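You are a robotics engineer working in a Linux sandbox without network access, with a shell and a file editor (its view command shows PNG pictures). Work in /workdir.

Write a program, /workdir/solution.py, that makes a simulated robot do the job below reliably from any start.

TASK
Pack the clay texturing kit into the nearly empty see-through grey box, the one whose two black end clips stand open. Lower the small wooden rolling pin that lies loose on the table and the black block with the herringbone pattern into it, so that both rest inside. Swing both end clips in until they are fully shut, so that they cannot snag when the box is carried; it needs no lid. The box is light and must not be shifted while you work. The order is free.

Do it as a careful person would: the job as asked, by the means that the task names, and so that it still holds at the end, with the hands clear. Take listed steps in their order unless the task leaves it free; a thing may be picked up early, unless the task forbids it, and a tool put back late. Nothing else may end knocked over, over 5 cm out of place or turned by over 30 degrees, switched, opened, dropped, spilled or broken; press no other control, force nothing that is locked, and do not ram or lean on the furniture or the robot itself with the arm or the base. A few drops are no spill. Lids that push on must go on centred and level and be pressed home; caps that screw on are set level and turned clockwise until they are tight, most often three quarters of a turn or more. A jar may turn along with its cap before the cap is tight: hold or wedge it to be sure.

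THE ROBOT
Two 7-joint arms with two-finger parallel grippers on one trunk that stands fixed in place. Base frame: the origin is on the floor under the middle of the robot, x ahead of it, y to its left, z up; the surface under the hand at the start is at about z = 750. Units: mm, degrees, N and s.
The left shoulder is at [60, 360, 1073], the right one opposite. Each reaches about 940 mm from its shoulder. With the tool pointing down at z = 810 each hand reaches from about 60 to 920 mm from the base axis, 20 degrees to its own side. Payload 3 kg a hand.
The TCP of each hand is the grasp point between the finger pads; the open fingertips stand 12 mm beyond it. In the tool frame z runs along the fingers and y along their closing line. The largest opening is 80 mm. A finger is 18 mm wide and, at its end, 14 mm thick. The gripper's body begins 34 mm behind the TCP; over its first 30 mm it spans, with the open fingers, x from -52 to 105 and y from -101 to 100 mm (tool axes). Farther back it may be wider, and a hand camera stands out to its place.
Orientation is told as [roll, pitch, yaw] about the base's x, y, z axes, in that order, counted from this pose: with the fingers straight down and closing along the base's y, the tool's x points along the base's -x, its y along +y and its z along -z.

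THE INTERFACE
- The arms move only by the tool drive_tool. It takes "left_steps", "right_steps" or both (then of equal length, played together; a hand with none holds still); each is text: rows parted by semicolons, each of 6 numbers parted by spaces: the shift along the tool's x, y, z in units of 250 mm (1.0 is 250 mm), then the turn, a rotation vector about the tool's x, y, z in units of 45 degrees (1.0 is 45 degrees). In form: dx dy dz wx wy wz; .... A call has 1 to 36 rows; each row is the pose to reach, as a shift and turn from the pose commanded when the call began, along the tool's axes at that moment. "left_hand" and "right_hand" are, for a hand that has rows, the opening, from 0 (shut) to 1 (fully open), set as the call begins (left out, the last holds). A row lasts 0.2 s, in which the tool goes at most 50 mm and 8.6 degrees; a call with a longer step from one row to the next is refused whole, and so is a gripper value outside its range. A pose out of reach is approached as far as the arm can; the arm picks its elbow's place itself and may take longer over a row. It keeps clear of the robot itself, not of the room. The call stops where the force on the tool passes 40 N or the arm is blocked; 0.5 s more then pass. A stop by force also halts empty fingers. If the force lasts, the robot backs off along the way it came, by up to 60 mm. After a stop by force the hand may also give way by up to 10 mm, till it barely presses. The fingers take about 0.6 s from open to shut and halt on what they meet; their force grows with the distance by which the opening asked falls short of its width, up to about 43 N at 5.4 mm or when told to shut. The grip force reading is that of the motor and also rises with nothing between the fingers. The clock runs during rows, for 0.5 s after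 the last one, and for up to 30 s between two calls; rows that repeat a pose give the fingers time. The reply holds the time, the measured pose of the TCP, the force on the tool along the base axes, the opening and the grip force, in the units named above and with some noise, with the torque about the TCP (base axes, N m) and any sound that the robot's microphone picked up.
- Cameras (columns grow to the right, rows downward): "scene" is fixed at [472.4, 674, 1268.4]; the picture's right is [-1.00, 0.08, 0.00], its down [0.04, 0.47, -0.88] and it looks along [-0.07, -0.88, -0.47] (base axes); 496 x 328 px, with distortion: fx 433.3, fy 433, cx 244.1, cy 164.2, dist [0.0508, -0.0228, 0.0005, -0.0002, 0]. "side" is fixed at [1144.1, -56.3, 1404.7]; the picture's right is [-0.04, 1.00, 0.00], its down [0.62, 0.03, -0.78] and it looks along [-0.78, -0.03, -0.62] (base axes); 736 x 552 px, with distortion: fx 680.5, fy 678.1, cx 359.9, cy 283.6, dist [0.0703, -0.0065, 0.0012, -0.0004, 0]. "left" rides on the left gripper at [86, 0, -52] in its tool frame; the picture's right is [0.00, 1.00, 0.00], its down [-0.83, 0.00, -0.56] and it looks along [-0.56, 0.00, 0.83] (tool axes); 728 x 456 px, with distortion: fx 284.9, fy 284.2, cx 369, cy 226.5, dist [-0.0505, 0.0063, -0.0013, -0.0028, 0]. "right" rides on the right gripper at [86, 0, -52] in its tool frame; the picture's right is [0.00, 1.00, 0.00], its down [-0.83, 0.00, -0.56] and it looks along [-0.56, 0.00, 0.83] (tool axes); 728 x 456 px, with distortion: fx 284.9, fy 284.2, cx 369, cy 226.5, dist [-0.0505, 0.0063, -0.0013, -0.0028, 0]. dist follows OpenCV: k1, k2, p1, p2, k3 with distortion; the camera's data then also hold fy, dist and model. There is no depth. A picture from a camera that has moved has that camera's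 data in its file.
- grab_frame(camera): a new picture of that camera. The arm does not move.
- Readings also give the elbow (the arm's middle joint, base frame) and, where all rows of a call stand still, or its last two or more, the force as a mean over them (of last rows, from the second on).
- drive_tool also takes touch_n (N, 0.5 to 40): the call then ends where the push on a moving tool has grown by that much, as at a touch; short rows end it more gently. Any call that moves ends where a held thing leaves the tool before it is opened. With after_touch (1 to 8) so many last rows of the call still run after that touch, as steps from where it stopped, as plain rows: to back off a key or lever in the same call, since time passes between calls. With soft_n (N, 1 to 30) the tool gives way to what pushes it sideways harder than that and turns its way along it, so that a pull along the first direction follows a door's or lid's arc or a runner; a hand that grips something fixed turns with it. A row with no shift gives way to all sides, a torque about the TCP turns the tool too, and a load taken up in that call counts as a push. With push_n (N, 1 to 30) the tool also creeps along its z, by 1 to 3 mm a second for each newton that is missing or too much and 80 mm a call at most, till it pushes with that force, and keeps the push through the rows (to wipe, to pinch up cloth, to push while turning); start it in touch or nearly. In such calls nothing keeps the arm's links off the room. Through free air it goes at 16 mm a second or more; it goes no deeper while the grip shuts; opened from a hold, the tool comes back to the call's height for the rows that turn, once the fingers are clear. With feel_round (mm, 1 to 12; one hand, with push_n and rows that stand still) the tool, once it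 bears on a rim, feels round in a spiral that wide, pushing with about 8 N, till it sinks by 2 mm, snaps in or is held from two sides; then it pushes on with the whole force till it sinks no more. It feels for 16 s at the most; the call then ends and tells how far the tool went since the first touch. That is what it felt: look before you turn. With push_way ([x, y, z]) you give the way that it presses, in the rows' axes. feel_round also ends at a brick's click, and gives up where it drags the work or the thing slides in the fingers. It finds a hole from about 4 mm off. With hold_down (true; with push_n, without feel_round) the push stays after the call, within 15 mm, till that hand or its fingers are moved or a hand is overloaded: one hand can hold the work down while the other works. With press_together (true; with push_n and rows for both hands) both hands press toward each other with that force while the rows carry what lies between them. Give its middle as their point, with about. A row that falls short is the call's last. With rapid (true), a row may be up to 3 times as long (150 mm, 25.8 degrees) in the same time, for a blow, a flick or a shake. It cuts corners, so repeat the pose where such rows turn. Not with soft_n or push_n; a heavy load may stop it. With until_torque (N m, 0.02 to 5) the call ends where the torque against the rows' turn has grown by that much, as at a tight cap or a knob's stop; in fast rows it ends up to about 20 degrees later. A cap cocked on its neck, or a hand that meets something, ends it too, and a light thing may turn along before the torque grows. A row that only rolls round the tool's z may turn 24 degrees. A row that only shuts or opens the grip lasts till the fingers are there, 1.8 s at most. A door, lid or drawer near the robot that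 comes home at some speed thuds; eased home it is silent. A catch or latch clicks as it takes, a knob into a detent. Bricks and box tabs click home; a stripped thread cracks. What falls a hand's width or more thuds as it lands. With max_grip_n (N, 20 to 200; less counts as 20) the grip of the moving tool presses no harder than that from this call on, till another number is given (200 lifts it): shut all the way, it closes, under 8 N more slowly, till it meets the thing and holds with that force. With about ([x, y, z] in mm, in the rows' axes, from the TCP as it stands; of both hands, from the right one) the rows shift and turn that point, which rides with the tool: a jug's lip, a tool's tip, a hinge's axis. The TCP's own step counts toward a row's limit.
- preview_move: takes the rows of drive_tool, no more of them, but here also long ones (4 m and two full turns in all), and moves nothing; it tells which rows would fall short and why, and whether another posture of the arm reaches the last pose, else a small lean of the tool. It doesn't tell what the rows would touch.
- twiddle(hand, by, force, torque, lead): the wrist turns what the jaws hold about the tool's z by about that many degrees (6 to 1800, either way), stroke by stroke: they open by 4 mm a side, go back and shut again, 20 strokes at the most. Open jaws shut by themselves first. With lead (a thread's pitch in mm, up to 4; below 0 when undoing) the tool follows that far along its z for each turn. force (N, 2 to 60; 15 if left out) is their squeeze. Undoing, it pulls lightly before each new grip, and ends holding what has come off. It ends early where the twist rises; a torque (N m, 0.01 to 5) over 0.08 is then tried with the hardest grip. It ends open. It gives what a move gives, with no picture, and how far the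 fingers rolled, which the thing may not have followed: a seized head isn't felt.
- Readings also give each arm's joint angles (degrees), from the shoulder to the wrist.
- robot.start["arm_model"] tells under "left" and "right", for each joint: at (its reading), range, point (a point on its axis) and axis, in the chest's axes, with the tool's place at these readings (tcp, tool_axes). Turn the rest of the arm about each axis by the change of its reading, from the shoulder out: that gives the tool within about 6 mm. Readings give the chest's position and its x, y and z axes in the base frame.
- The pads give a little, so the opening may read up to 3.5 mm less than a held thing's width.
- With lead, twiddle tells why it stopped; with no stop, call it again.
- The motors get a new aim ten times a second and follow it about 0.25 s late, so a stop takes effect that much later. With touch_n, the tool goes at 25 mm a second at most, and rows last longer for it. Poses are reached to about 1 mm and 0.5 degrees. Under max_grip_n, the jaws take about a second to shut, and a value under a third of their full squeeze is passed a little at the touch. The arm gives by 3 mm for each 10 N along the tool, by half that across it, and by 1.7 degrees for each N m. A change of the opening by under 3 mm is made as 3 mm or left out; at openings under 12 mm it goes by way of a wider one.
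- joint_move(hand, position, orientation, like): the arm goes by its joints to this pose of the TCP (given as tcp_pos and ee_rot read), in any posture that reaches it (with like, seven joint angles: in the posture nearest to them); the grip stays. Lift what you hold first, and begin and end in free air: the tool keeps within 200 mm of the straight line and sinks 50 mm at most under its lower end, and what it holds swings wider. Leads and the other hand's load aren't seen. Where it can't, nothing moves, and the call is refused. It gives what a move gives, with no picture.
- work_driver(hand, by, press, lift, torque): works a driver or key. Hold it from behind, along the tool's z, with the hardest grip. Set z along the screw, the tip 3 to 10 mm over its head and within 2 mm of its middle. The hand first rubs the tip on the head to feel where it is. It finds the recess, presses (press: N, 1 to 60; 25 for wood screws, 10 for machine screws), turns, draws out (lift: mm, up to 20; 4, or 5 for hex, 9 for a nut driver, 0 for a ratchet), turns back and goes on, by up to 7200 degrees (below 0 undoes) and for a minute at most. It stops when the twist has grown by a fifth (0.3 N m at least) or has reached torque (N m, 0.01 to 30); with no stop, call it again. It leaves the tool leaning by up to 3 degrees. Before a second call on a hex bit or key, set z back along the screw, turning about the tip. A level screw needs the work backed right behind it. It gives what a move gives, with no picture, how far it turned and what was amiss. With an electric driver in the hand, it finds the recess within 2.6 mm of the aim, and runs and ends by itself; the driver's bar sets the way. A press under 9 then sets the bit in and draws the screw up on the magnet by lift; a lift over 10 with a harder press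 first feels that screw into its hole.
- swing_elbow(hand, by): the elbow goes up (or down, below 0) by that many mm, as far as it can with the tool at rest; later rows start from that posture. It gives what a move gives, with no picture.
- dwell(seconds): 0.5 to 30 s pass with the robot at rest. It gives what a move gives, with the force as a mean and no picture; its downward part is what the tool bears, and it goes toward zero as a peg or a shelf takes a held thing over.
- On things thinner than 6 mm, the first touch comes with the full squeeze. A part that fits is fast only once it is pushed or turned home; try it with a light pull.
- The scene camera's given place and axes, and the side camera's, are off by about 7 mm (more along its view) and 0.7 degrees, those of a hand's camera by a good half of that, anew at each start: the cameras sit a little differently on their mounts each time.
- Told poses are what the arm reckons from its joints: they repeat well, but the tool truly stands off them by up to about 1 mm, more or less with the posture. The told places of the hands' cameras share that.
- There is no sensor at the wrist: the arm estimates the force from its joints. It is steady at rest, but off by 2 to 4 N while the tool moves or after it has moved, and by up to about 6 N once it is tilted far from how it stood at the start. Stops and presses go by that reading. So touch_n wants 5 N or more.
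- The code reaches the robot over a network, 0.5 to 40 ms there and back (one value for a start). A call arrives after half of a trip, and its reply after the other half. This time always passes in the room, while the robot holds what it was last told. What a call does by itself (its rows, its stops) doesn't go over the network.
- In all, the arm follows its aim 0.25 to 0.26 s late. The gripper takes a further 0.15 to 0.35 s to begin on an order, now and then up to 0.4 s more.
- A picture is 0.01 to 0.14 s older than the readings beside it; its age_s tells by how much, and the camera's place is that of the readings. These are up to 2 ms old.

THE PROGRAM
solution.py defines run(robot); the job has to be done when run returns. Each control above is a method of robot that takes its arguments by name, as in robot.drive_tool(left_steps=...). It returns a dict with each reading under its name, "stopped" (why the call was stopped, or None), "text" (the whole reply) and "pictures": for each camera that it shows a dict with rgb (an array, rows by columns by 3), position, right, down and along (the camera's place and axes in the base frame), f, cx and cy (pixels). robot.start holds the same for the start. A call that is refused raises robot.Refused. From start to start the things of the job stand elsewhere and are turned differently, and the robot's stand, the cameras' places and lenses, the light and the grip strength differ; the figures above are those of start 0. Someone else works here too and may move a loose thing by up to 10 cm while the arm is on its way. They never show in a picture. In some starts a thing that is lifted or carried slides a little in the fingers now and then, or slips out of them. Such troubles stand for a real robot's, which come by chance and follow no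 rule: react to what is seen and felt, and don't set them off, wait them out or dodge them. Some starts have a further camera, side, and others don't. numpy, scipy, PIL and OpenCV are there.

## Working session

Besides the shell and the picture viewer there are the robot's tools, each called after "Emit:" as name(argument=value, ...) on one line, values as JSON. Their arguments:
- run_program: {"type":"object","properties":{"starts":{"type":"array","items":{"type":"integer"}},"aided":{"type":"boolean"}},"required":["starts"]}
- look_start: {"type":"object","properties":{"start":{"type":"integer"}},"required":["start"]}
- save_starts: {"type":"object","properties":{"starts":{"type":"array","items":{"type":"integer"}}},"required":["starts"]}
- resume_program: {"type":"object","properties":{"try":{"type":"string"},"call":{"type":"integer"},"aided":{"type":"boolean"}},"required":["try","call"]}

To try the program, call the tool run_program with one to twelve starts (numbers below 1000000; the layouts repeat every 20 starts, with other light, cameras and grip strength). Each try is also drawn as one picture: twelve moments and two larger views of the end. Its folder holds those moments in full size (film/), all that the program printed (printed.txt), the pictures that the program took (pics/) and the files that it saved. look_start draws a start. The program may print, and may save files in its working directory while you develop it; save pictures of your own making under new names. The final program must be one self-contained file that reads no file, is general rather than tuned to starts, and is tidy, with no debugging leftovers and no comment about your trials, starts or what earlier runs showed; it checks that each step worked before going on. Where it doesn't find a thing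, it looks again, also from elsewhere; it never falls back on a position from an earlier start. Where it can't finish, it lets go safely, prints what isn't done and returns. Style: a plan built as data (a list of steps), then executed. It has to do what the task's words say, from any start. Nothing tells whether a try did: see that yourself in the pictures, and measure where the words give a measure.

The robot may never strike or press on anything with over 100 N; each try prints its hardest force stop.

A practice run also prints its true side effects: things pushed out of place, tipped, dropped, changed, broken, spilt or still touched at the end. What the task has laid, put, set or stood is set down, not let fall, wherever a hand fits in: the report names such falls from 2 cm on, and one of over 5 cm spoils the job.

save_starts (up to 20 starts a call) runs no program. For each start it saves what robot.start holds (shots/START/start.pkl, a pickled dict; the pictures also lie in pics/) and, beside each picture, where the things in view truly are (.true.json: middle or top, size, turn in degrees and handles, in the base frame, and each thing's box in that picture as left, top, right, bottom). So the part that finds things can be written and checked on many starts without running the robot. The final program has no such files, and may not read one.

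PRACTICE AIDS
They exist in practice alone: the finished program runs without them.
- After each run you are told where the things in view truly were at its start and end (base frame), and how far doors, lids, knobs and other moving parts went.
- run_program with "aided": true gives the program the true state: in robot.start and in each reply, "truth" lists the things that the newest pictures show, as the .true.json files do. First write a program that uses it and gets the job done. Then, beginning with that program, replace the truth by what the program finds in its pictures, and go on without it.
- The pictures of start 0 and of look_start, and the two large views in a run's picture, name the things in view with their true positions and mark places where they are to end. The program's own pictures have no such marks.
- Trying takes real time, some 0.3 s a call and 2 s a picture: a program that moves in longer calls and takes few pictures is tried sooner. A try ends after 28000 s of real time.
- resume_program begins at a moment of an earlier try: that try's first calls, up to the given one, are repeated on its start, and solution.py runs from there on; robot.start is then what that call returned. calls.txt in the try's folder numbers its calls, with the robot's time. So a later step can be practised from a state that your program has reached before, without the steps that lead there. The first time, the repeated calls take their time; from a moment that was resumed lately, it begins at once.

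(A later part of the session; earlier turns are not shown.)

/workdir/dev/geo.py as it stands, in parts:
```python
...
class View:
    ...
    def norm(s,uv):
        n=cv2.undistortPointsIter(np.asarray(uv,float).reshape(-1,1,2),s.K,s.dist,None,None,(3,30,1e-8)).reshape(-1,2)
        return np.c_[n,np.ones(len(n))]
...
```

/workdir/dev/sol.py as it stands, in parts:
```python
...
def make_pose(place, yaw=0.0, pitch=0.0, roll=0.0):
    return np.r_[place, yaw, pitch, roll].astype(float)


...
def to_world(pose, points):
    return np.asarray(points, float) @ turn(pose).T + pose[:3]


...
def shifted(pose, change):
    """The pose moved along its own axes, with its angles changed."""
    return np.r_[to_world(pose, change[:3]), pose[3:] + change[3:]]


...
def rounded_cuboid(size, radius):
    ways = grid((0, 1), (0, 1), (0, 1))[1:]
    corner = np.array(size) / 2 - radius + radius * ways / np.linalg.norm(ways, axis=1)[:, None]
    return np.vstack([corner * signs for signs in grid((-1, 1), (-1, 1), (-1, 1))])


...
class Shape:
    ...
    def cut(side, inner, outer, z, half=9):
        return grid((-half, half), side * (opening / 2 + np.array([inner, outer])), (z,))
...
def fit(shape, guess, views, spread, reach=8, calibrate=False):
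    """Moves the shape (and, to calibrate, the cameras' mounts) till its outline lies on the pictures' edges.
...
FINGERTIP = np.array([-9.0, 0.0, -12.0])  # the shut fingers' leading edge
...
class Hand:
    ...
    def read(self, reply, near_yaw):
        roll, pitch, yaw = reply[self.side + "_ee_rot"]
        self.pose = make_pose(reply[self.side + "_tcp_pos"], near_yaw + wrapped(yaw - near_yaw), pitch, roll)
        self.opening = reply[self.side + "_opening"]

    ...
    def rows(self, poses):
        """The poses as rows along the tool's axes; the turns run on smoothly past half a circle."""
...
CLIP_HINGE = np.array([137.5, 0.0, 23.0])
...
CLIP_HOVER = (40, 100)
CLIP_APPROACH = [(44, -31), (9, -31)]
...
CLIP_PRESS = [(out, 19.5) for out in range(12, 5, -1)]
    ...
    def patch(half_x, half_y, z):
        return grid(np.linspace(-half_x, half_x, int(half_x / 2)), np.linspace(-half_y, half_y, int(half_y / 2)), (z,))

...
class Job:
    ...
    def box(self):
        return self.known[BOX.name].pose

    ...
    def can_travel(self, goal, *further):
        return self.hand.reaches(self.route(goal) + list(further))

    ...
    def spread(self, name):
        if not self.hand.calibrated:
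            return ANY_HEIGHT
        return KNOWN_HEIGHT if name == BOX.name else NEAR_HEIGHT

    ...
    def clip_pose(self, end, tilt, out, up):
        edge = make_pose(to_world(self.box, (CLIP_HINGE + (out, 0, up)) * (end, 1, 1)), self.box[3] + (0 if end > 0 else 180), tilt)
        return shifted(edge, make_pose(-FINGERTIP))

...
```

```bash
cd /workdir && sed -n 1,330p dev/sol.py
```

```text
"""Packs the rolling pin and the pattern block into the open box and shuts the box's end clips.

Things are found by laying their known shapes over the hand cameras' pictures.
A pose is [x, y, z, yaw, pitch, roll] in the base frame (mm, degrees); a thing's long side is its x.
"""
import itertools
import math
from dataclasses import dataclass, replace

import cv2
import numpy as np
from scipy.spatial.transform import Rotation

# ---------------------------------------------------------------- geometry


def make_pose(place, yaw=0.0, pitch=0.0, roll=0.0):
    return np.r_[place, yaw, pitch, roll].astype(float)


def turn(pose):
    return Rotation.from_euler("ZYX", pose[3:], degrees=True).as_matrix()


def to_world(pose, points):
    return np.asarray(points, float) @ turn(pose).T + pose[:3]


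def to_local(pose, points):
    return (np.asarray(points, float) - pose[:3]) @ turn(pose)


def shifted(pose, change):
    """The pose moved along its own axes, with its angles changed."""
    return np.r_[to_world(pose, change[:3]), pose[3:] + change[3:]]


def at_height(pose, z):
    return np.r_[pose[:2], z, pose[3:]]


def wrapped(angle, period=360):
    return (angle + period / 2) % period - period / 2


def grid(xs, ys, zs):
    return np.array(list(itertools.product(xs, ys, zs)), float)


def rounded_cuboid(size, radius):
    ways = grid((0, 1), (0, 1), (0, 1))[1:]
    corner = np.array(size) / 2 - radius + radius * ways / np.linalg.norm(ways, axis=1)[:, None]
    return np.vstack([corner * signs for signs in grid((-1, 1), (-1, 1), (-1, 1))])


def lathed(*profile):
    """A round part along x, through the given (x, radius) pairs."""
    angles = np.radians(np.arange(0, 360, 15))
    return np.array([(x, r * math.cos(a), r * math.sin(a)) for x, r in profile for a in angles])


def ring(half_x, half_y, radius, z):
    """A level rectangle with rounded corners."""
    angles = np.radians(np.linspace(0, 90, 5))
    corner = np.c_[half_x + radius * (np.cos(angles) - 1), half_y + radius * (np.sin(angles) - 1), np.full(5, z)]
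    return np.vstack([corner * signs for signs in grid((-1, 1), (-1, 1), (1,))])


# ---------------------------------------------------------------- the things' shapes


@dataclass(frozen=True, eq=False)
class Shape:
    name: str
    size: tuple     # length, width and height
    parts: list     # convex point sets about the middle, which make the outline
    covers: list    # further parts, behind which the outline is not looked for
    slices: list    # level cuts for the coarse search: half length, half width, z
    channel: str    # the image in which the thing is darker than its ground
    contrast: float  # the least step of that image at the outline
    match: float    # the least share of the outline that has to lie on edges


def block_shape(length, width, height):
    cuts = [(length / 2, width / 2, z) for z in (height / 2, -height / 2)]
    return Shape("block", (length, width, height), [rounded_cuboid((length, width, height - 1), 4.5)], [], cuts, "solid", 0.07, 0.6)


FLOOR = 4.0  # the top of the box's floor over the table
BLOCK = block_shape(100, 70, 72)
BLOCK_ON_END = block_shape(72, 70, 100)
ROLLER = Shape("rolling pin", (150, 32, 32),
               [lathed((-48, 14.4), (-46.4, 16), (46.4, 16), (48, 14.4))]
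               + [lathed((48 * end, 6.7), (72 * end, 8), (75 * end, 5)) for end in (-1, 1)],
               [], [(48, 16, 0), (51, 21, 0)], "blueness", 0.06, 0.75)
BOX = Shape("box", (270, 198, 82),
            [np.vstack([ring(132.4, 96.4, 15, 41), ring(135.2, 99.4, 17.6, 38.2), ring(134.3, 98.5, 17.6, 29)])],
            [np.vstack([ring(114, 80, 10, -41), ring(124, 88, 10, 25)])]
            + [grid((128 * end, 163 * end), (-48, 48), (15, 50)) for end in (-1, 1)],
            [(135, 99, 39), (114, 80, -40)], "light", 0.06, 0.7)


def finger_parts(opening):
    """Convex parts of the two fingers, in the hand's frame (z up, the camera toward -x)."""
    def cut(side, inner, outer, z, half=9):
        return grid((-half, half), side * (opening / 2 + np.array([inner, outer])), (z,))
    return [np.vstack([cut(side, *c) for c in cuts]) for side in (-1, 1)
            for cuts in ([(0, 16, -12), (0, 16, 7)], [(5, 16, 5), (10, 28, 22, 11), (0, 28, 40, 11)])]


# ---------------------------------------------------------------- seeing


class View:
    """A hand camera's picture, with the means to project into it."""

    def __init__(self, picture, mount, hand_pose, opening):
        self.mount = mount
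        self.focal = np.array([picture["f"], picture.get("fy", picture["f"])])
        self.centre = np.array([picture["cx"], picture["cy"]])
        self.dist = np.array(picture.get("dist", np.zeros(5)), float)
        self.told_place = np.array(picture["position"], float)
        self.told_axes = Rotation.from_matrix(np.array([picture[k] for k in ("right", "down", "along")]).T).as_matrix()
        smooth = cv2.GaussianBlur(picture["rgb"].astype(np.float32), (0, 0), 0.8) + 8
        self.light = smooth.mean(axis=2)
        self.blueness = smooth[..., 2] / smooth[..., 0]
        self.hidden = np.zeros(self.light.shape, bool)
        self.hide(hand_pose, finger_parts(opening) + [grid((-27, 30), (-100, 100), (34, 36))])

    def frame(self):
        """The camera's place and axes, with the correction of its mount."""
        return (self.told_place + self.told_axes @ self.mount[:3],
                self.told_axes @ Rotation.from_rotvec(self.mount[3:], degrees=True).as_matrix())

    def flat(self, points):
        """Points as an ideal camera of unit focal length sees them."""
        place, axes = self.frame()
        local = (points - place) @ axes
        return local[..., :2] / np.maximum(local[..., 2:], 5.0)

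    def pixels(self, points):
        x, y = np.moveaxis(np.clip(self.flat(points), -6, 6), -1, 0)
        k1, k2, p1, p2, k3 = self.dist
        rr = np.minimum(x * x + y * y, 3.0)
        gain = 1 + rr * (k1 + rr * (k2 + rr * k3))
        bent = np.stack([x * gain + 2 * p1 * x * y + p2 * (rr + 2 * x * x),
                         y * gain + 2 * p2 * x * y + p1 * (rr + 2 * y * y)], axis=-1)
        return bent * self.focal + self.centre

    def scale(self, point):
        """Pixels per mm at a point."""
        return self.focal[0] / max(np.linalg.norm(point - self.frame()[0]), 60.0)

    def hide(self, pose, parts):
        """Rules out the pixels that these parts cover."""
        mask = np.zeros(self.light.shape, np.uint8)
        for part in parts:
            cv2.fillConvexPoly(mask, cv2.convexHull(self.pixels(to_world(pose, part)).round().astype(np.int32)), 1)
        self.hidden |= cv2.dilate(mask, np.ones((15, 15), np.uint8)) > 0

    def image(self, channel, near):
        """One channel, unknown where hidden; in "solid", pale stripes darken the face that bears them."""
        if channel == "solid":
            disc = cv2.getStructuringElement(cv2.MORPH_ELLIPSE, (2 * int(4.5 * self.scale(near)) + 3,) * 2)
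            ground = cv2.morphologyEx(self.light, cv2.MORPH_OPEN, disc)
            image = ground * cv2.morphologyEx(ground / self.light, cv2.MORPH_OPEN, disc)
        else:
            image = getattr(self, channel)
        return np.where(self.hidden, np.float32("nan"), image)


def sample(image, pixels):
    pixels = pixels.astype(np.float32)
    return cv2.remap(image, pixels[..., 0], pixels[..., 1], cv2.INTER_LINEAR, borderValue=math.nan)


def outline(view, shape, pose):
    """Spots on the shape's silhouette and the silhouette's way at each, in the shape's frame."""
    flats = [view.flat(to_world(pose, part)).astype(np.float32) for part in shape.parts + shape.covers]
    hulls = [cv2.convexHull(flat, returnPoints=False).ravel() for flat in flats]
    spots, ways = [], []
    for k, (part, flat, hull) in enumerate(zip(shape.parts, flats, hulls)):
        a, b = hull, np.roll(hull, -1)
        run = np.r_[0, np.cumsum(np.linalg.norm(flat[b] - flat[a], axis=1))] * view.focal[0]
        at = np.linspace(0, run[-1], int(np.clip(run[-1] / 4, 8, 400)), endpoint=False)
        edge = np.searchsorted(run, at, "right") - 1
        way = (part[b] - part[a])[edge]
        spot = part[a][edge] + way * ((at - run[edge]) / np.diff(run)[edge])[:, None]
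        seen = view.flat(to_world(pose, spot))
        free = np.ones(len(spot), bool)
        for other in set(range(len(flats))) - {k}:
            border = flats[other][hulls[other]]
            free &= [cv2.pointPolygonTest(border, tuple(p), True) * view.focal[0] < -1.5 for p in seen.tolist()]
        spots.append(spot[free])
        ways.append(way[free])
    return np.vstack(spots), np.vstack(ways)


@dataclass
class Edges:
    spots: np.ndarray    # where on the shape an edge was found
    normals: np.ndarray
    targets: np.ndarray  # where in the picture
    looked: int          # how many spots were in sight
    total: int

    def misses(self, view, pose):
        return ((view.pixels(to_world(pose, self.spots)) - self.targets) * self.normals).sum(axis=1)


def find_edges(view, image, shape, pose, reach):
    """Looks across the silhouette, reach pixels to each side, for the step from the thing to its ground."""
    spots, ways = outline(view, shape, pose)
    if not len(spots):
        return Edges(spots, np.zeros((0, 2)), np.zeros((0, 2)), 0, 1)
    at = view.pixels(to_world(pose, spots))
    along = view.pixels(to_world(pose, spots + 0.02 * ways)) - at
    normals = np.c_[along[:, 1], -along[:, 0]] / (np.linalg.norm(along, axis=1)[:, None] + 1e-9)
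    offsets = np.arange(-round(reach) - 2, round(reach) + 2.1, 0.5)
    profile = sample(image, at[:, None] + normals[:, None] * offsets[:, None])
    rise, level, offsets = profile[:, 6:] - profile[:, :-6], profile[:, 6:] + profile[:, :-6], offsets[3:-3]
    in_sight = np.isfinite(rise[:, np.abs(offsets) <= 2.5]).all(axis=1)
    rise, rows = np.nan_to_num(rise), np.arange(len(spots))
    best = 1 + np.argmax((rise * (1 - 0.4 * (offsets / reach) ** 2))[:, 1:-1], axis=1)
    before, top, after = (rise[rows, best + k] for k in (-1, 0, 1))
    offset = offsets[best] + 0.25 * np.clip((after - before) / np.maximum(2 * top - before - after, 1e-6), -1, 1)
    good = in_sight & (top > shape.contrast * np.nan_to_num(level[rows, best], nan=1e6))
    return Edges(spots[good], normals[good], (at + normals * offset[:, None])[good], in_sight.sum(), len(spots))


@dataclass
class Sighting:
    shape: Shape
    pose: np.ndarray
    match: float  # the share of the outline in sight that lies on an edge, in the worst view
    share: float  # the share of the outline that is in sight

    def good(self, share=0.5, slack=0.0):
        return self.match > self.shape.match - slack and self.share > share


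# How far each of a pose's numbers may be off.
KNOWN_HEIGHT = (30, 30, 0.01, 15, 0.01, 0.01)
NEAR_HEIGHT = (30, 30, 1.5, 15, 0.01, 0.01)
ANY_HEIGHT = (30, 30, 5, 15, 0.01, 0.01)
IN_HAND = (10, 1.5, 8, 1, 10, 0.01)
MOUNT_SPREAD = (4, 4, 6, 0.4, 0.4, 0.4)


def fit(shape, guess, views, spread, reach=8, calibrate=False):
    """Moves the shape (and, to calibrate, the cameras' mounts) till its outline lies on the pictures' edges.

    spread is how far each of the pose's numbers may be off, reach how far off the outline may be (mm).
    """
    change = np.zeros(6)
    mounts = list({id(view.mount): view.mount for view in views}.values()) if calibrate else []
    unknowns = [change] + mounts
    stiffness = np.r_[spread, MOUNT_SPREAD * len(mounts)] ** -2.0
    images = [view.image(shape.channel, guess[:3]) for view in views]

    def misses():
        pose = shifted(guess, change)
        return np.concatenate([found.misses(view, pose) for view, found in zip(views, edges)])

    for shrink in (1, 1, 0.7, 0.5, 0.3, 0.2, 0):
        reaches = [max(3.0, reach * shrink * view.scale(guess[:3])) for view in views]
        edges = [find_edges(view, image, shape, shifted(guess, change), r) for view, image, r in zip(views, images, reaches)]
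        tolerance = np.repeat(reaches, [len(found.spots) for found in edges]) / 3
        now, slopes = misses(), []
        for numbers, k in itertools.product(unknowns, range(6)):
            numbers[k] += 0.01
            slopes.append((misses() - now) / 0.01)
            numbers[k] -= 0.01
        slopes, step = np.array(slopes), np.zeros(len(stiffness))
        for _ in range(6):
            weighted = slopes * 0.1 / (tolerance ** 2 + (now + step @ slopes) ** 2)
            step = -np.linalg.solve(weighted @ slopes.T + np.diag(stiffness), weighted @ now + stiffness * np.concatenate(unknowns))
        for numbers, part in zip(unknowns, step.reshape(-1, 6)):
            numbers += part
    pose = shifted(guess, change)
    match = min(np.sum(np.abs(found.misses(view, pose)) < max(1.5, view.scale(pose[:3]))) / max(found.looked, 1)
                for view, found in zip(views, edges))
    return Sighting(shape, pose, match, np.mean([found.looked / found.total for found in edges]))


def rough_places(view, shape, z, count=12, cell=3.0):
    """Poses at height z where the picture shows edges along the sides of the shape's cuts."""
    middle = view.frame()[0]
    radius = 1.15 * (middle[2] - z)
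    xs, ys = (middle[k] + np.arange(-radius - 170, radius + 170, cell) for k in (0, 1))
    image = np.log(view.image(shape.channel, np.r_[middle[:2], z]))
    slopes = []
    for _, _, up in shape.slices:
        plan = sample(image, view.pixels(np.stack(np.broadcast_arrays(xs[:, None], ys, z + up), axis=-1)))
        slopes.append(np.nan_to_num(np.gradient(cv2.GaussianBlur(plan, (3, 3), 0))))

    def side_score(slope, facing, out, half):
        c, s = math.cos(math.radians(facing)), math.sin(math.radians(facing))
        rise, skew = slope[0] * c + slope[1] * s, slope[1] * c - slope[0] * s
        edge = cv2.dilate(((rise > 0.6 * shape.contrast) & (abs(skew) < 0.3 * rise)).astype(np.uint8), np.ones((3, 3)))
        return sum(np.roll(edge, (-round((out * c - t * s) / cell), -round((out * s + t * c) / cell)), (0, 1))
                   for t in np.linspace(-0.8 * half, 0.8 * half, 12))

    yaws = np.arange(0, 180, 6)
    scores = [sum(np.max([side_score(slope, yaw + 90 * k, cut[k % 2], cut[1 - k % 2])
                          for slope, cut in zip(slopes, shape.slices)], axis=0) * shape.size[1 - k % 2] ** 0.5 for k in range(4))
              for yaw in yaws]
    scores = np.array([cv2.blur(score.astype(np.float32), (3, 3)) for score in scores])
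    score, best_yaw = scores.max(axis=0), yaws[scores.argmax(axis=0)]
    score[np.hypot(xs[:, None] - middle[0], ys - middle[1]) > radius] = 0
    places = []
    for _ in range(count):
        i, j = np.unravel_index(np.argmax(score), score.shape)
        places.append(make_pose((xs[i], ys[j], z), best_yaw[i, j]))
        score[np.hypot(xs[:, None] - xs[i], ys - ys[j]) < 20] = 0
    return places


def level_on(view, channel, pose, points):
    """The median of a channel over points in a thing's frame; not a number if most are out of sight."""
    values = sample(view.image(channel, pose[:3]), view.pixels(to_world(pose, points))[None])
    return np.nanmedian(values) if np.isfinite(values).mean() > 0.3 else math.nan


def clips_stand_open(view, box):
    """Whether something black stands out from each end of the box that is in sight."""
    shades = []
    for outs in np.outer((-1, 1), (148, 152, 156)):
        clip, beside = (level_on(view, "light", box, grid(outs, ys, (37,))) for ys in (range(-32, 33, 4), (-80, -65, 65, 80)))
        shades += [clip / beside] if math.isfinite(clip / beside) else []
```

```bash
cd /workdir && sed -n 330,660p dev/sol.py
```

```text
        shades += [clip / beside] if math.isfinite(clip / beside) else []
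    return bool(shades) and max(shades) < 0.78


def shows_pattern(view, block):
    """Whether pale stripes cover each quarter of the block's top."""
    quarter = grid(range(15, 45, 2), range(8, 30, 2), (36,))
    return all(level_on(view, "light", block, quarter * signs) > 1.2 * level_on(view, "solid", block, quarter * signs)
               for signs in grid((-1, 1), (-1, 1), (1,)))


def bears_its_marks(view, seen):
    """Whether a sighting shows what the task tells the thing by."""
    if seen.shape is BOX:
        return seen.good() and clips_stand_open(view, seen.pose)
    if seen.shape is BLOCK:
        return seen.match > 0.25 and shows_pattern(view, seen.pose)
    return seen.shape is ROLLER and seen.good()


def clip_reach(view, box, end):
    """How far a clip's outer edge stands from the box's middle, in a picture from straight above it."""
    outs = np.arange(134, 176, 0.5)
    lines = view.pixels(to_world(box, grid(end * outs, range(-30, 31, 3), (41,)))).reshape(len(outs), -1, 2)
    profile = np.median(sample(view.image("light", box[:3]), lines), axis=1)
    rise = np.nan_to_num(profile[6:] / profile[:-6])
    strong = np.flatnonzero(rise > max(1.3, rise.max() ** 0.7))
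    return outs[3:-3][strong[strong > strong[-1] - 8]].mean() if len(strong) else math.nan


def floor_clutter(view, box, end):
    """The share of the box's floor near one end that something dark covers."""
    spots = grid(range(-96, 97, 4), range(-56, 57, 4), (FLOOR - BOX.size[2] / 2,))
    light = sample(view.image("light", box[:3]), view.pixels(to_world(box, spots))[None])[0]
    return np.mean(light[end * spots[:, 0] > 20] < 0.8 * np.nanmedian(light))


# ---------------------------------------------------------------- the hands

TOOL_AXES = np.diag([-1.0, 1.0, -1.0])  # in the hand's frame
CAMERA = np.array([-86.0, 0.0, 52.0])
GAZE = np.array([0.41, 0.0, -0.91])     # a line of sight that passes well clear of the fingers
FINGERTIP = np.array([-9.0, 0.0, -12.0])  # the shut fingers' leading edge
WRIST = np.array([0.0, 0.0, 207.0])
EASY_REACH = 775  # from the shoulder to the wrist; nearer full stretch the arm may stall
FULL_OPENING = 80.0
TOUCH_N = 6
ROUGHLY = 25  # how near a hand has to come to a pose that it only looks from or waits at


class Setback(Exception):
    """A try went wrong; the step can be tried afresh."""


class GiveUp(Exception):
    """A step cannot be done."""


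def viewpoint(spot, distance, yaw, tilt):
    """The hand's pose from which its camera looks at a spot."""
    pose = make_pose(spot, yaw, tilt)
    return make_pose(to_world(pose, -distance * GAZE - CAMERA), yaw, tilt)


def clearance(pose, opening, obstacles):
    """How near the hand comes to these points on its way down its own axis to the pose."""
    points = to_local(pose, obstacles)
    points[:, 1] = abs(points[:, 1])
    inner = opening / 2
    parts = [((-9, inner, -12), (9, inner + 16)), ((-11, inner, 12), (11, inner + 26)), ((-31, 0, 34), (31, 102)),
             ((-107, 0, 45), (0, 30)), ((0, 0, 60), (52, 45))]
    return min(np.linalg.norm(np.maximum(np.maximum(low - points, points - (*high, math.inf)), 0), axis=1).min()
               for low, high in parts)


class Hand:
    def __init__(self, robot, side):
        self.robot, self.side = robot, side
        self.sign = 1 if side == "left" else -1
        self.shoulder = np.array([60.0, 360.0 * self.sign, 1073.0])
        self.mount = np.zeros(6)  # the camera's shift and turn from where it is told to be
        self.calibrated = False
        self.read(robot.start, 0)
        self.pose = self.unwound(self.pose)

    def read(self, reply, near_yaw):
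        roll, pitch, yaw = reply[self.side + "_ee_rot"]
        self.pose = make_pose(reply[self.side + "_tcp_pos"], near_yaw + wrapped(yaw - near_yaw), pitch, roll)
        self.opening = reply[self.side + "_opening"]

    def look(self):
        return View(self.robot.grab_frame(camera=self.side)["pictures"][self.side], self.mount, self.pose, self.opening)

    def middle_yaw(self, place):
        """The yaw at which the wrist is in the middle of its range."""
        return math.degrees(math.atan2(place[1] - self.shoulder[1], place[0] - self.shoulder[0])) - 45 * self.sign

    def at_ease(self, pose):
        return np.linalg.norm(to_world(pose, WRIST) - self.shoulder) < EASY_REACH

    def unwound(self, pose):
        middle = self.middle_yaw(pose)
        return np.r_[pose[:3], middle + wrapped(pose[3] - middle), pose[4:]]

    def path(self, goals, step, swing):
        """Poses through the goals, which ease in and out of each."""
        poses = []
        for a, b in zip([self.pose] + goals, goals):
            rolls_only = not np.r_[(b - a)[:3], a[4:], b[4:]].any()  # the wrist alone turns faster
            angle = abs(b - a)[3:].sum() / (2.5 if rolls_only else 1)
            count = math.ceil(math.pi / 2 * max(np.linalg.norm((b - a)[:3]) / step, angle / swing))
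            poses += [a + (b - a) * (1 - math.cos(math.pi * (k + 1) / count)) / 2 for k in range(count)]
        return poses + goals[-1:]

    def rows(self, poses):
        """The poses as rows along the tool's axes; the turns run on smoothly past half a circle."""
        axes, rows = turn(self.pose) @ TOOL_AXES, [np.zeros(6)]
        for pose in poses:
            short = Rotation.from_matrix(axes.T @ turn(pose) @ TOOL_AXES).as_rotvec(degrees=True) / 45
            long = short * (1 - 8 / max(np.linalg.norm(short), 1e-6))
            rows.append(np.r_[(pose - self.pose)[:3] @ axes / 250, min(short, long, key=lambda way: np.linalg.norm(way - rows[-1][3:]))])
        return {self.side + "_steps": "; ".join(" ".join(f"{number:.5f}" for number in row) for row in rows[1:])}

    def route(self, goal, safe_z, turn_first=False):
        """Up to the safe height, across, and down."""
        goal = self.unwound(goal)
        if np.linalg.norm((goal - self.pose)[[0, 1, 3]]) < 15:
            return [goal]
        up, across = (at_height(pose, max(pose[2], safe_z)) for pose in (self.pose, goal))
        if turn_first:
            return [make_pose(up[:3], up[3]), make_pose(up[:3], goal[3]), across, goal]
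        return [up, across, goal]

    def reaches(self, goals):
        try:
            reply = self.robot.preview_move(**self.rows(self.path([self.unwound(goal) for goal in goals], 400, 60)))
        except self.robot.Refused:
            return False
        return self.side + " hand would fall short" not in reply

    def drive(self, poses, **options):
        for first in range(0, len(poses), 36):
            part = poses[first:first + 36]
            reply = self.robot.drive_tool(**self.rows(part), **options)
            self.read(reply, min(part, key=lambda pose: np.linalg.norm(pose[:3] - reply[self.side + "_tcp_pos"]))[3]
                      if reply["stopped"] else part[-1][3])
            if reply["stopped"]:
                break
        return reply

    def move(self, *goals, step=45, within=3.0, **options):
        """Goes through free air; a stop on the way is a setback."""
        goals = [self.unwound(goal) for goal in goals]
        for _ in range(3):
            stopped = self.drive(self.path(goals, step, 8), **options)["stopped"]
            if stopped:
                raise Setback(f"the {self.side} hand was stopped: {stopped}")
            goals = goals[-1:]
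            if np.linalg.norm(self.pose - goals[0]) < within:
                return
        if np.linalg.norm((self.pose - goals[0])[:3]) > max(within, 3):
            raise Setback(f"the {self.side} hand fell short of its goal")

    def rise_to(self, z, step=25):
        if self.pose[2] < z - 3:
            self.move(at_height(self.pose, z), step=step)

    def set_opening(self, width):
        for _ in range(3):
            if abs(self.opening - width) > 2.5:
                self.drive([self.pose] * 4, **{self.side + "_hand": width / FULL_OPENING})

    def grip(self):
        self.drive([self.pose] * 6, **{self.side + "_hand": 0})


# ---------------------------------------------------------------- the job

TABLE_Z = 750.0     # roughly; it is measured along with the box
SAFE_HEIGHT = 180   # of a travelling hand over the table
LOAD_HEIGHT = 120   # of a carried thing's lowest point over the table
SEARCH_SPOTS = [(600, -80), (600, 320), (600, -450), (380, -150), (820, -150), (820, 200), (380, 200)]
# Yaw from the middle of the wrist's range, tilt, and how far to the side of the box the camera aims.
CALIBRATION_VIEWS = [(-135, 45, 50), (-75, 0, -60), (10, 0, 60), (100, 45, -50)]
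TRIES = 20   # at one step of the plan
REGRIPS = 3  # at a thing that has fallen into the box

# Grips: how far along the thing from its middle, how far below its top, the hand's roll and its opening.
# The pin is held off its middle, so that the camera too fits into the box; a roll lifts the hand over a neighbour.
PIN_GRIPS = [(31, 13, 0, 55), (31, 10, 0, 44), (31, 10, 12, 44), (31, 10, -12, 44), (31, 7, 20, 42), (31, 7, -20, 42)]
BLOCK_GRIPS = [(0, 14, 0, 80), (0, 8, 0, 80), (20, 14, 0, 80), (-20, 14, 0, 80)]
PIN_SLOT = 10       # along the box, whose -x end is the clear one; the hand's body leaves little choice
BLOCK_SLOT = -55

CLIP_HINGE = np.array([137.5, 0.0, 23.0])
CLIP_SHUT_REACH = 146.5
# The fingertips' way, as (out, up) from the hinge: in under the clip however far it is open, up with it, then inward till it clicks.
CLIP_HOVER = (40, 100)
CLIP_APPROACH = [(44, -31), (9, -31)]
CLIP_SWING = [(11, -22), (15.5, -15), (18, -6), (18, 7), (15, 14.5), (13, 18)]
CLIP_PRESS = [(out, 19.5) for out in range(12, 5, -1)]
CLIP_RETREAT = [(30, 25), CLIP_HOVER]


def obstacle_points(seen):
    """Points on the top of a thing, or on the walls and clips of the box."""
    def patch(half_x, half_y, z):
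        return grid(np.linspace(-half_x, half_x, int(half_x / 2)), np.linspace(-half_y, half_y, int(half_y / 2)), (z,))

    if seen.shape is not BOX:
        return to_world(seen.pose, patch(*np.array(seen.shape.size) / 2))
    rings = [p[(abs(p[:, :2]) >= p[-1, :2]).any(axis=1)] for p in (patch(135, 99, 41), patch(126, 91, 41), patch(119, 85, 0), patch(113, 79, -30))]
    return to_world(seen.pose, np.vstack(rings + [patch(14, 43, 46) + (147 * end, 0, 0) for end in (-1, 1)]))


@dataclass
class Load:
    shape: Shape
    origin: np.ndarray  # where it was taken from
    seat: np.ndarray    # its pose in the hand


class Job:
    def __init__(self, robot):
        self.robot = robot
        self.hands = [Hand(robot, "right"), Hand(robot, "left")]
        self.hand = None
        self.table = TABLE_Z
        self.known = {}       # the last sighting of each thing, by name
        self.handled = set()
        self.regrips = {}     # how often a thing that was lost may still be taken up again inside the box
        self.load = None

    @property
    def box(self):
        return self.known[BOX.name].pose

    # -- getting about

    def safe_z(self):
        hang = self.hand.pose[2] - self.lowest(self.hand.pose) if self.load else 0
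        return self.table + max(SAFE_HEIGHT, LOAD_HEIGHT + hang)

    def route(self, goal):
        """A load is turned before it is carried, not while it hangs over the box's wall."""
        return self.hand.route(goal, self.safe_z(), turn_first=bool(self.load))

    def can_travel(self, goal, *further):
        return self.hand.reaches(self.route(goal) + list(further))

    def travel(self, goal, within=3.0):
        self.hand.move(*self.route(goal), step=35 if self.load else 45, within=within)

    def park(self, hand):
        hand.move(*hand.route(make_pose((420, 400 * hand.sign, self.table + 350)), self.safe_z()), within=ROUGHLY)

    def use(self, hand):
        """Makes this the working hand, with the other one out of its way."""
        if hand is not self.hand:
            self.park(next(other for other in self.hands if other is not hand))
            self.hand = hand

    def hands_for(self, place, loyalty=150):
        """The hands, the one on this place's side first; the working hand's side is wider by loyalty."""
        bias = loyalty * self.hand.sign if self.hand else 0
        return self.hands[::-1] if place[1] + bias > 0 else self.hands

    def go_and_see(self, poses):
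        """Takes the working hand to the first of these poses that it reaches; tells whether there was one."""
        pose = next((pose for pose in poses if self.hand.at_ease(pose) and self.can_travel(pose)), None)
        if pose is not None:
            self.travel(pose, ROUGHLY)
        return pose is not None

    # -- finding things

    def spread(self, name):
        if not self.hand.calibrated:
            return ANY_HEIGHT
        return KNOWN_HEIGHT if name == BOX.name else NEAR_HEIGHT

    def slack(self, seen):
        """How much less of a thing's outline has to show; the black block is hard to tell from the grey box."""
        return 0.22 if seen.shape.name == BLOCK.name and self.over_floor(seen.pose) else 0.0

    def over_floor(self, pose):
        return BOX.name in self.known and (abs(to_local(self.box, pose[:3])[:2]) < (112, 78)).all()

    def at_rest(self, shape, pose):
        """The pose at the height where a thing rests there, on the table or on the box's floor."""
        return at_height(pose, self.table + FLOOR * (shape is not BOX and self.over_floor(pose)) + shape.size[2] / 2)

    def recognise(self, view, name):
        """Searches the whole picture for a thing and notes where it is.

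        One that has been handled may have lost its marks (clips shut, pattern down): its shape near its last place will do.
        """
        handled = name in self.handled
        shapes = {BOX.name: [BOX], ROLLER.name: [ROLLER], BLOCK.name: [BLOCK] + [BLOCK_ON_END] * handled}[name]
        guesses = [(shape, guess) for shape in shapes for guess in rough_places(view, shape, self.table + shape.size[2] / 2)]
        if name in self.known:
            guesses.append((self.known[name].shape, self.known[name].pose))
        found = [fit(shape, self.at_rest(shape, guess), [view], self.spread(name), reach=10) for shape, guess in guesses]
        for seen in sorted(found, key=lambda seen: -seen.match - 0.2 * seen.share):
            near = handled and np.linalg.norm((seen.pose - self.known[name].pose)[:2]) < 200
            if bears_its_marks(view, seen) or (near and seen.match > 0.75 - self.slack(seen) and seen.share > 0.35):
                self.note(seen)
                return True
        return False

    def note(self, seen):
        """Keeps a sighting, with the thing's ends named as before."""
        if seen.shape.name in self.known:
            before = self.known[seen.shape.name].pose[3]
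            seen.pose[3] = before + wrapped(seen.pose[3] - before, 180)
        self.known[seen.shape.name] = seen

    def look(self):
        """A picture from the working hand; what it holds is measured and masked."""
        view = self.hand.look()
        if self.load:
            view.hide(self.measure_load(view), self.load.shape.parts)
        return view

    def find(self, name):
        """Looks for a thing where it was last seen, then from elsewhere."""
        spots = [(self.known[other].pose[:2], 340, 22) for other in dict.fromkeys((name, BOX.name)) if other in self.known]
        for spot, distance, tilt in spots + 2 * [(spot, 450, 10) for spot in SEARCH_SPOTS]:
            self.use(self.hand if self.load else self.hands_for(spot, loyalty=280)[0])
            if not self.go_and_see(viewpoint(np.r_[spot, self.table + 40], distance, 0, lean) for lean in range(tilt, -25, -14)):
                continue
```

```bash
cd /workdir && sed -n 660,1000p dev/sol.py
```

```text
                continue
            view = self.look()
            others = [] if self.load else [other for other in (BOX.name, ROLLER.name, BLOCK.name) if other != name]
            for other in others:
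                self.recognise(view, other)
            if self.recognise(view, name):
                return self.known[name]
        raise GiveUp(f"the {name} was not found")

    def still_there(self, view, name, share):
        """Measures a thing anew near where it was; tells whether it was there."""
        last = self.known[name]
        seen = max((fit(last.shape, last.pose, [view], self.spread(name), reach) for reach in (6, 16)), key=lambda seen: seen.match)
        there = seen.good(share, self.slack(seen))
        if there:
            self.note(seen)
        return there

    def calibrate(self):
        """Views the box from all round, which fixes both its pose and how the camera sits on the hand."""
        hand = self.hand
        for _ in range(3):
            views = []
            for yaw, tilt, aside in CALIBRATION_VIEWS:
                aim = make_pose(self.box[:3] + (0, 0, 30), hand.middle_yaw(self.box) - hand.sign * yaw)
                stands = ((tilt, aside), (20, aside), (20, -aside), (-15, aside))
                if self.go_and_see(viewpoint(to_world(aim, (0, y, 0)), 270, aim[3], lean) for lean, y in stands):
                    views.append(hand.look())
            seen = fit(BOX, self.box, views, ANY_HEIGHT, reach=16, calibrate=True) if len(views) > 2 else None
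            hand.calibrated = bool(seen) and seen.match > 0.6
            if hand.calibrated:
                self.note(seen)
                self.table = seen.pose[2] - BOX.size[2] / 2
                return views
            hand.mount[:] = 0
            self.find(BOX.name)
            self.use(hand)
        raise GiveUp("the box could not be measured")

    def make_ready(self, hand):
        self.use(hand)
        if not hand.calibrated:
            self.calibrate()

    def measure_box(self):
        """Fixes the box's pose, with its x toward the end where something lies in it already."""
        self.find(BOX.name)
        views = self.calibrate()
        self.handled.add(BOX.name)
        if np.median([floor_clutter(view, self.box, -1) - floor_clutter(view, self.box, 1) for view in views]) > 0:
            self.box[3] += 180
        return True

    # -- moving things

    def lowest(self, hand_pose):
        """The height of the load's lowest point with the hand at this pose."""
        return to_world(shifted(hand_pose, self.load.seat), np.vstack(self.load.shape.parts))[:, 2].min()

    def holds(self):
        return abs(self.hand.opening - self.load.shape.size[1]) < 6

    def measure_load(self, view):
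        """Finds how the load sits in the fingers now; gives its pose."""
        hand, load = self.hand, self.load
        if not self.holds():
            raise Setback(f"the {load.shape.name} is not in the fingers")
        for slide, droop in ((0, 0), (0, -10), (0, 10), (-12, 0), (12, 0), (0, -20)):
            drooped = make_pose(turn(make_pose((0, 0, 0), 0, droop)) @ load.seat[:3] + (slide, 0, 0), 0, load.seat[4] + droop)
            seen = fit(load.shape, shifted(hand.pose, drooped), [view], IN_HAND)
            if seen.good(0.25, self.slack(seen)):
                load.seat = make_pose(to_local(hand.pose, seen.pose[:3]), 0, seen.pose[4] - hand.pose[4])
                return seen.pose
        raise Setback(f"the {load.shape.name} has shifted in the fingers")

    def choose_grip(self, seen):
        """The hand, yaw and grip with which to take a thing, clear of its neighbours and within reach, if there is one."""
        obstacles = np.vstack([obstacle_points(other) for other in self.known.values() if other is not seen])
        for hand in self.hands_for(seen.pose):
            choices = []
            for rank, grip in enumerate(PIN_GRIPS if seen.shape is ROLLER else BLOCK_GRIPS):
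                for yaw in (seen.pose[3], seen.pose[3] + 180):
                    pose = hand.unwound(self.grip_pose(seen, yaw, grip))
                    room = clearance(pose, grip[3], obstacles)
                    if room > 2:
                        choices.append((rank - min(room, 8) - min(room, 40) / 100 + abs(pose[3]) / 2000, pose, grip))
            for _, pose, grip in sorted(choices, key=lambda choice: choice[0]):
                self.use(hand)
                if self.can_travel(shifted(pose, make_pose((0, 0, 90))), pose):
                    return hand, pose[3], grip
        return None

    def grip_pose(self, seen, yaw, grip):
        along, depth, roll, _ = grip
        resting = self.at_rest(seen.shape, seen.pose)[2]
        z = seen.pose[2] if seen.pose[2] > resting + 3 else resting
        middle = make_pose((*seen.pose[:2], z), yaw + wrapped(seen.pose[3] - yaw, 180), 0, roll)
        return shifted(middle, make_pose((along, 0, seen.shape.size[2] / 2 - depth)))

    def pick_up(self, name, hand, yaw, grip):
        self.make_ready(hand)
        hand.rise_to(self.safe_z())
        hand.set_opening(grip[3])

        def aim(gap):
            return shifted(self.grip_pose(self.known[name], yaw, grip), make_pose((0, 0, gap)))

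        def measure():
            before = self.known[name].pose
            if not self.still_there(hand.look(), name, 0.3):
                raise Setback(f"the {name} is no longer where it was seen")
            return np.linalg.norm((self.known[name].pose - before)[[0, 1, 3]])

        for _ in range(4):
            self.travel(aim(90))
            if measure() < 5:
                break
        hand.move(aim(38), step=25, within=1.5)
        if measure() > 5:
            raise Setback(f"the {name} is moving")
        hand.move(aim(0), step=8, within=1.5, touch_n=8)
        if measure() > 5:
            raise Setback(f"the {name} has moved between the fingers")
        seen = self.known[name]
        self.handled.add(name)
        hand.grip()
        self.load = Load(seen.shape, self.grip_pose(seen, yaw, (0, seen.shape.size[2] / 2, 0, 0)),
                         make_pose(to_local(hand.pose, seen.pose[:3]) * (1, 0, 1)))
        if not self.holds():
            raise Setback(f"the fingers missed the {name}")
        seat = self.load.seat
        hand.rise_to(hand.pose[2] + 15, step=6)
        self.look()
        if self.load.seat[2] < seat[2] - 6:
            raise Setback(f"the {name} has slid down in the fingers")
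        hand.rise_to(self.safe_z())

    def slot(self, name):
        """How far along the box a thing is to lie, if there is room for it."""
        if name == ROLLER.name:
            return PIN_SLOT
        pin = to_local(self.box, to_world(self.known[ROLLER.name].pose, np.vstack(ROLLER.parts)))[:, 0]
        if pin.min() > BLOCK_SLOT + 35:
            return max(BLOCK_SLOT - 3, min(BLOCK_SLOT, pin.min() - 45))
        if pin.max() < -BLOCK_SLOT - 35:
            return min(-BLOCK_SLOT + 3, max(-BLOCK_SLOT, pin.max() + 45))
        return None

    def resting_pose(self, place, yaw, floor):
        """The hand's pose that sets the load down with its middle at this place, as level as the hand's room allows."""
        seat = self.load.seat
        pitch = np.clip(-seat[4], *((-3, 5) if self.load.shape is ROLLER else (-8, 15)))
        pose = make_pose((place[0], place[1], 0), yaw, pitch)
        pose[:2] -= (turn(pose) @ seat[:3])[:2]
        return at_height(pose, floor - self.lowest(pose))

    def put_in_box(self, slot):
        hand, load = self.hand, self.load

        def goal(side):
            if abs(load.seat[4]) > 16 or (load.shape is ROLLER and not 23 < -load.seat[0] < 44):
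                raise Setback(f"the {load.shape.name} has slid too far in the fingers")
            return self.resting_pose(to_world(self.box, (slot, 0, 0)), self.box[3] + side, self.table + FLOOR)

        for _ in range(5):
            sides = sorted((-90, 90), key=lambda side: abs(hand.unwound(goal(side))[3]))
            side = next((s for s in sides if self.can_travel(at_height(goal(s), self.safe_z()), goal(s))), None)
            if side is None:
                raise GiveUp(f"the {hand.side} hand cannot reach into the box")
            before = goal(side)
            self.travel(at_height(before, self.safe_z()))
            if not self.still_there(self.look(), BOX.name, 0.25):
                self.find(BOX.name)
            if np.linalg.norm((goal(side) - before)[[0, 1, 3]]) < 4:
                break
        else:
            raise Setback("the box does not stay where it is seen")
        self.travel(at_height(goal(side), self.safe_z() - 15), within=1.5)
        hand.move(at_height(goal(side), goal(side)[2] + 28), step=10, touch_n=TOUCH_N + 2)
        self.look()
        hand.move(at_height(goal(side), goal(side)[2] + 22), step=10, within=1.3)
        if self.lower(goal(side)) > 12:
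            raise Setback(f"the {load.shape.name} did not come down to rest")
        self.let_go()

    def lower(self, pose):
        """Lowers the load till it is felt to rest; gives how far above the pose that was."""
        hand = self.hand
        for _ in range(3):
            hand.drive(hand.path([hand.unwound(at_height(pose, pose[2] - 4))], 4, 8), touch_n=TOUCH_N)
            if hand.pose[2] < pose[2] + 6 or not self.holds():
                break
        return hand.pose[2] - pose[2]

    def let_go(self):
        hand, load = self.hand, self.load
        self.note(Sighting(load.shape, shifted(hand.pose, load.seat), 1, 1))
        hand.set_opening(min(FULL_OPENING, load.shape.size[1] + 14))
        self.load = None
        hand.rise_to(self.safe_z(), step=20)

    def put_back(self, to_origin):
        """Sets the load down where it came from, or else straight below the hand."""
        hand, origin = self.hand, self.load.origin
        if to_origin:
            pose = self.resting_pose(origin, origin[3], origin[2] - self.load.shape.size[2] / 2)
            if np.linalg.norm((pose - hand.pose)[:3]) > 30:
                self.travel(at_height(pose, pose[2] + 30))
        else:
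            pose = at_height(hand.pose, hand.pose[2] + self.table - self.lowest(hand.pose))
        self.lower(pose)
        self.let_go()

    def withdraw(self):
        """Leaves the working hand empty and clear of everything."""
        for to_origin in (True, True, False):
            if self.load and not self.holds():
                name = self.load.shape.name
                self.note(replace(self.known[name], pose=shifted(self.hand.pose, self.load.seat)))
                self.regrips.setdefault(name, REGRIPS)
                self.load = None
            try:
                if self.load:
                    self.put_back(to_origin)
                elif self.hand:
                    self.hand.rise_to(self.safe_z())
                return
            except (Setback, self.robot.Refused) as setback:
                print("while withdrawing:", setback)

    def stow(self, name):
        """Puts a thing into the box unless it is seen to lie there; tells whether it was.

        One that has fallen in is taken up and set in its place, where the hand can get at it.
        """
        seen = self.find(name)
        inside = self.over_floor(seen.pose)
        if inside and not self.regrips.get(name):
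            return True
        slot, choice = self.slot(name), self.choose_grip(seen)
        if slot is None or choice is None:
            if inside:
                print(f"the {name} fell into the box and has to stay as it lies")
                self.regrips[name] = 0
                return True
            raise GiveUp(f"no hand can get at the {name}" if choice is None else f"the box has no room for the {name}")
        if inside:
            self.regrips[name] -= 1
        self.pick_up(name, *choice)
        self.put_in_box(slot)
        self.regrips.pop(name, None)
        return False

    # -- the clips

    def clip_pose(self, end, tilt, out, up):
        edge = make_pose(to_world(self.box, (CLIP_HINGE + (out, 0, up)) * (end, 1, 1)), self.box[3] + (0 if end > 0 else 180), tilt)
        return shifted(edge, make_pose(-FINGERTIP))

    def shut_clip(self, end):
        """Swings a clip in with the shut fingertips unless it is seen to be shut; tells whether it was."""
        outside = to_world(self.box, (end * 500, 0, 0))
        for tilt, hand in itertools.product((45, 30, 15), self.hands_for(outside)):
            self.use(hand)
            if self.can_travel(*(self.clip_pose(end, tilt, *spot) for spot in (CLIP_HOVER, CLIP_APPROACH[0], CLIP_PRESS[-1]))):
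                break
        else:
            raise GiveUp("no hand reaches the clip")
        self.make_ready(hand)

        def poses(spots):
            return [hand.unwound(self.clip_pose(end, tilt, *spot)) for spot in spots]

        hand.set_opening(0)
        before = self.box
        self.travel(*poses([CLIP_HOVER]))
        view = hand.look()
        if not self.still_there(view, BOX.name, 0.3):
            self.find(BOX.name)
            return False
        if np.linalg.norm(self.box[:2] - before[:2]) > 6:
            return False
        if clip_reach(view, self.box, end) < CLIP_SHUT_REACH:
            return True
        hand.move(*poses(CLIP_APPROACH), step=25, within=1.5)
        try:
            for spots in [CLIP_SWING] + [[spot] for spot in CLIP_PRESS]:
                reply = hand.drive(hand.path(poses(spots), 4, 8))
                if reply["stopped"] or "click" in str(reply.get("heard")):
                    break
        finally:
            hand.move(*poses(CLIP_RETREAT), step=25)
        return False

    def clear_hands(self):
        self.park(self.hand)
        return True

    def carry_out(self, action, *arguments):
        """Repeats a step till it is seen to be done."""
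        for _ in range(TRIES):
            try:
                if action(self, *arguments):
                    return
            except (Setback, self.robot.Refused) as setback:
                print("trying again:", setback)
                self.withdraw()
        raise GiveUp(f"it did not work in {TRIES} tries")


# The pin goes first: to lay it down, the hand's body has to enter the box, where the block would be in its way.
PLAN = [
    ("find and measure the box", Job.measure_box),
    ("lay the rolling pin in the box", Job.stow, ROLLER.name),
    ("set the block in the box", Job.stow, BLOCK.name),
    ("shut the clip at the block's end", Job.shut_clip, -1),
    ("shut the clip at the other end", Job.shut_clip, 1),
    ("see that the rolling pin is still inside", Job.stow, ROLLER.name),
    ("see that the block is still inside", Job.stow, BLOCK.name),
    ("take the hands away", Job.clear_hands),
]


def run(robot):
    job = Job(robot)
    for number, (title, *step) in enumerate(PLAN):
        try:
            job.carry_out(*step)
        except GiveUp as reason:
            job.withdraw()
            print(f"gave up, since {reason}. Not done:", "; ".join(left for left, *_ in PLAN[number:]))
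            return
        print("done:", title)
```

```bash
cd /workdir && python3 - <<'EOF'
p='dev/sol.py'
s=open(p).read()
def rep(a,b):
    global s
    assert s.count(a)==1,(s.count(a),a)
    s=s.replace(a,b)
rep('''    cuts = [(length / 2, width / 2, z) for z in (height / 2, -height / 2)]
    return Shape("block", (length, width, height), [rounded_cuboid((length, width, height - 1), 4.5)], [], cuts, "solid", 0.07, 0.6)
''','''    body = rounded_cuboid((length, width, height - 1), 4.5)
    cuts = [(length / 2, width / 2, z) for z in (height / 2, -height / 2)]
    return Shape("block", (length, width, height), [body], [], cuts, "solid", 0.07, 0.6)
''')
rep('''            step = -np.linalg.solve(weighted @ slopes.T + np.diag(stiffness), weighted @ now + stiffness * np.concatenate(unknowns))
''','''            pull = weighted @ now + stiffness * np.concatenate(unknowns)
            step = -np.linalg.solve(weighted @ slopes.T + np.diag(stiffness), pull)
''')
rep('''            rows.append(np.r_[(pose - self.pose)[:3] @ axes / 250, min(short, long, key=lambda way: np.linalg.norm(way - rows[-1][3:]))])
''','''            nearer = min(short, long, key=lambda way: np.linalg.norm(way - rows[-1][3:]))
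            rows.append(np.r_[(pose - self.pose)[:3] @ axes / 250, nearer])
''')
rep('''# The fingertips' way, as (out, up) from the hinge: in under the clip however far it is open, up with it, then inward till it clicks.
''','''# The fingertips' way, as (out, up) from the hinge: in under the clip however far it is open,
# up with it, then inward till it clicks.
''')
rep('''    rings = [p[(abs(p[:, :2]) >= p[-1, :2]).any(axis=1)] for p in (patch(135, 99, 41), patch(126, 91, 41), patch(119, 85, 0), patch(113, 79, -30))]
    return to_world(seen.pose, np.vstack(rings + [patch(14, 43, 46) + (147 * end, 0, 0) for end in (-1, 1)]))
''','''    cuts = [patch(135, 99, 41), patch(126, 91, 41), patch(119, 85, 0), patch(113, 79, -30)]
    walls = [cut[(abs(cut[:, :2]) >= cut[-1, :2]).any(axis=1)] for cut in cuts]
    clips = [patch(14, 43, 46) + (147 * end, 0, 0) for end in (-1, 1)]
    return to_world(seen.pose, np.vstack(walls + clips))
''')
rep('''        seen = max((fit(last.shape, last.pose, [view], self.spread(name), reach) for reach in (6, 16)), key=lambda seen: seen.match)
''','''        fits = [fit(last.shape, last.pose, [view], self.spread(name), reach) for reach in (6, 16)]
        seen = max(fits, key=lambda seen: seen.match)
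''')
rep('''            if self.can_travel(*(self.clip_pose(end, tilt, *spot) for spot in (CLIP_HOVER, CLIP_APPROACH[0], CLIP_PRESS[-1]))):
''','''            extremes = (CLIP_HOVER, CLIP_APPROACH[0], CLIP_PRESS[-1])
            if self.can_travel(*(self.clip_pose(end, tilt, *spot) for spot in extremes)):
''')
rep('''        edge = make_pose(to_world(self.box, (CLIP_HINGE + (out, 0, up)) * (end, 1, 1)), self.box[3] + (0 if end > 0 else 180), tilt)
        return shifted(edge, make_pose(-FINGERTIP))
''','''        spot = to_world(self.box, (CLIP_HINGE + (out, 0, up)) * (end, 1, 1))
        return shifted(make_pose(spot, self.box[3] + (0 if end > 0 else 180), tilt), make_pose(-FINGERTIP))
''')
open(p,'w').write(s)
EOF
awk 'length>130{print FILENAME": "FNR": "length}' dev/sol.py; python3 -m py_compile dev/sol.py && (python3 -m pyflakes dev/sol.py 2>/dev/null; true) && cp dev/sol.py solution.py && wc -l solution.py && grep -n -i -E "truth|open\(|pickle|save|debug|start [0-9]" solution.py
```

```text
1000 solution.py
327:def clips_stand_open(view, box):
346:        return seen.good() and clips_stand_open(view, seen.pose)
```

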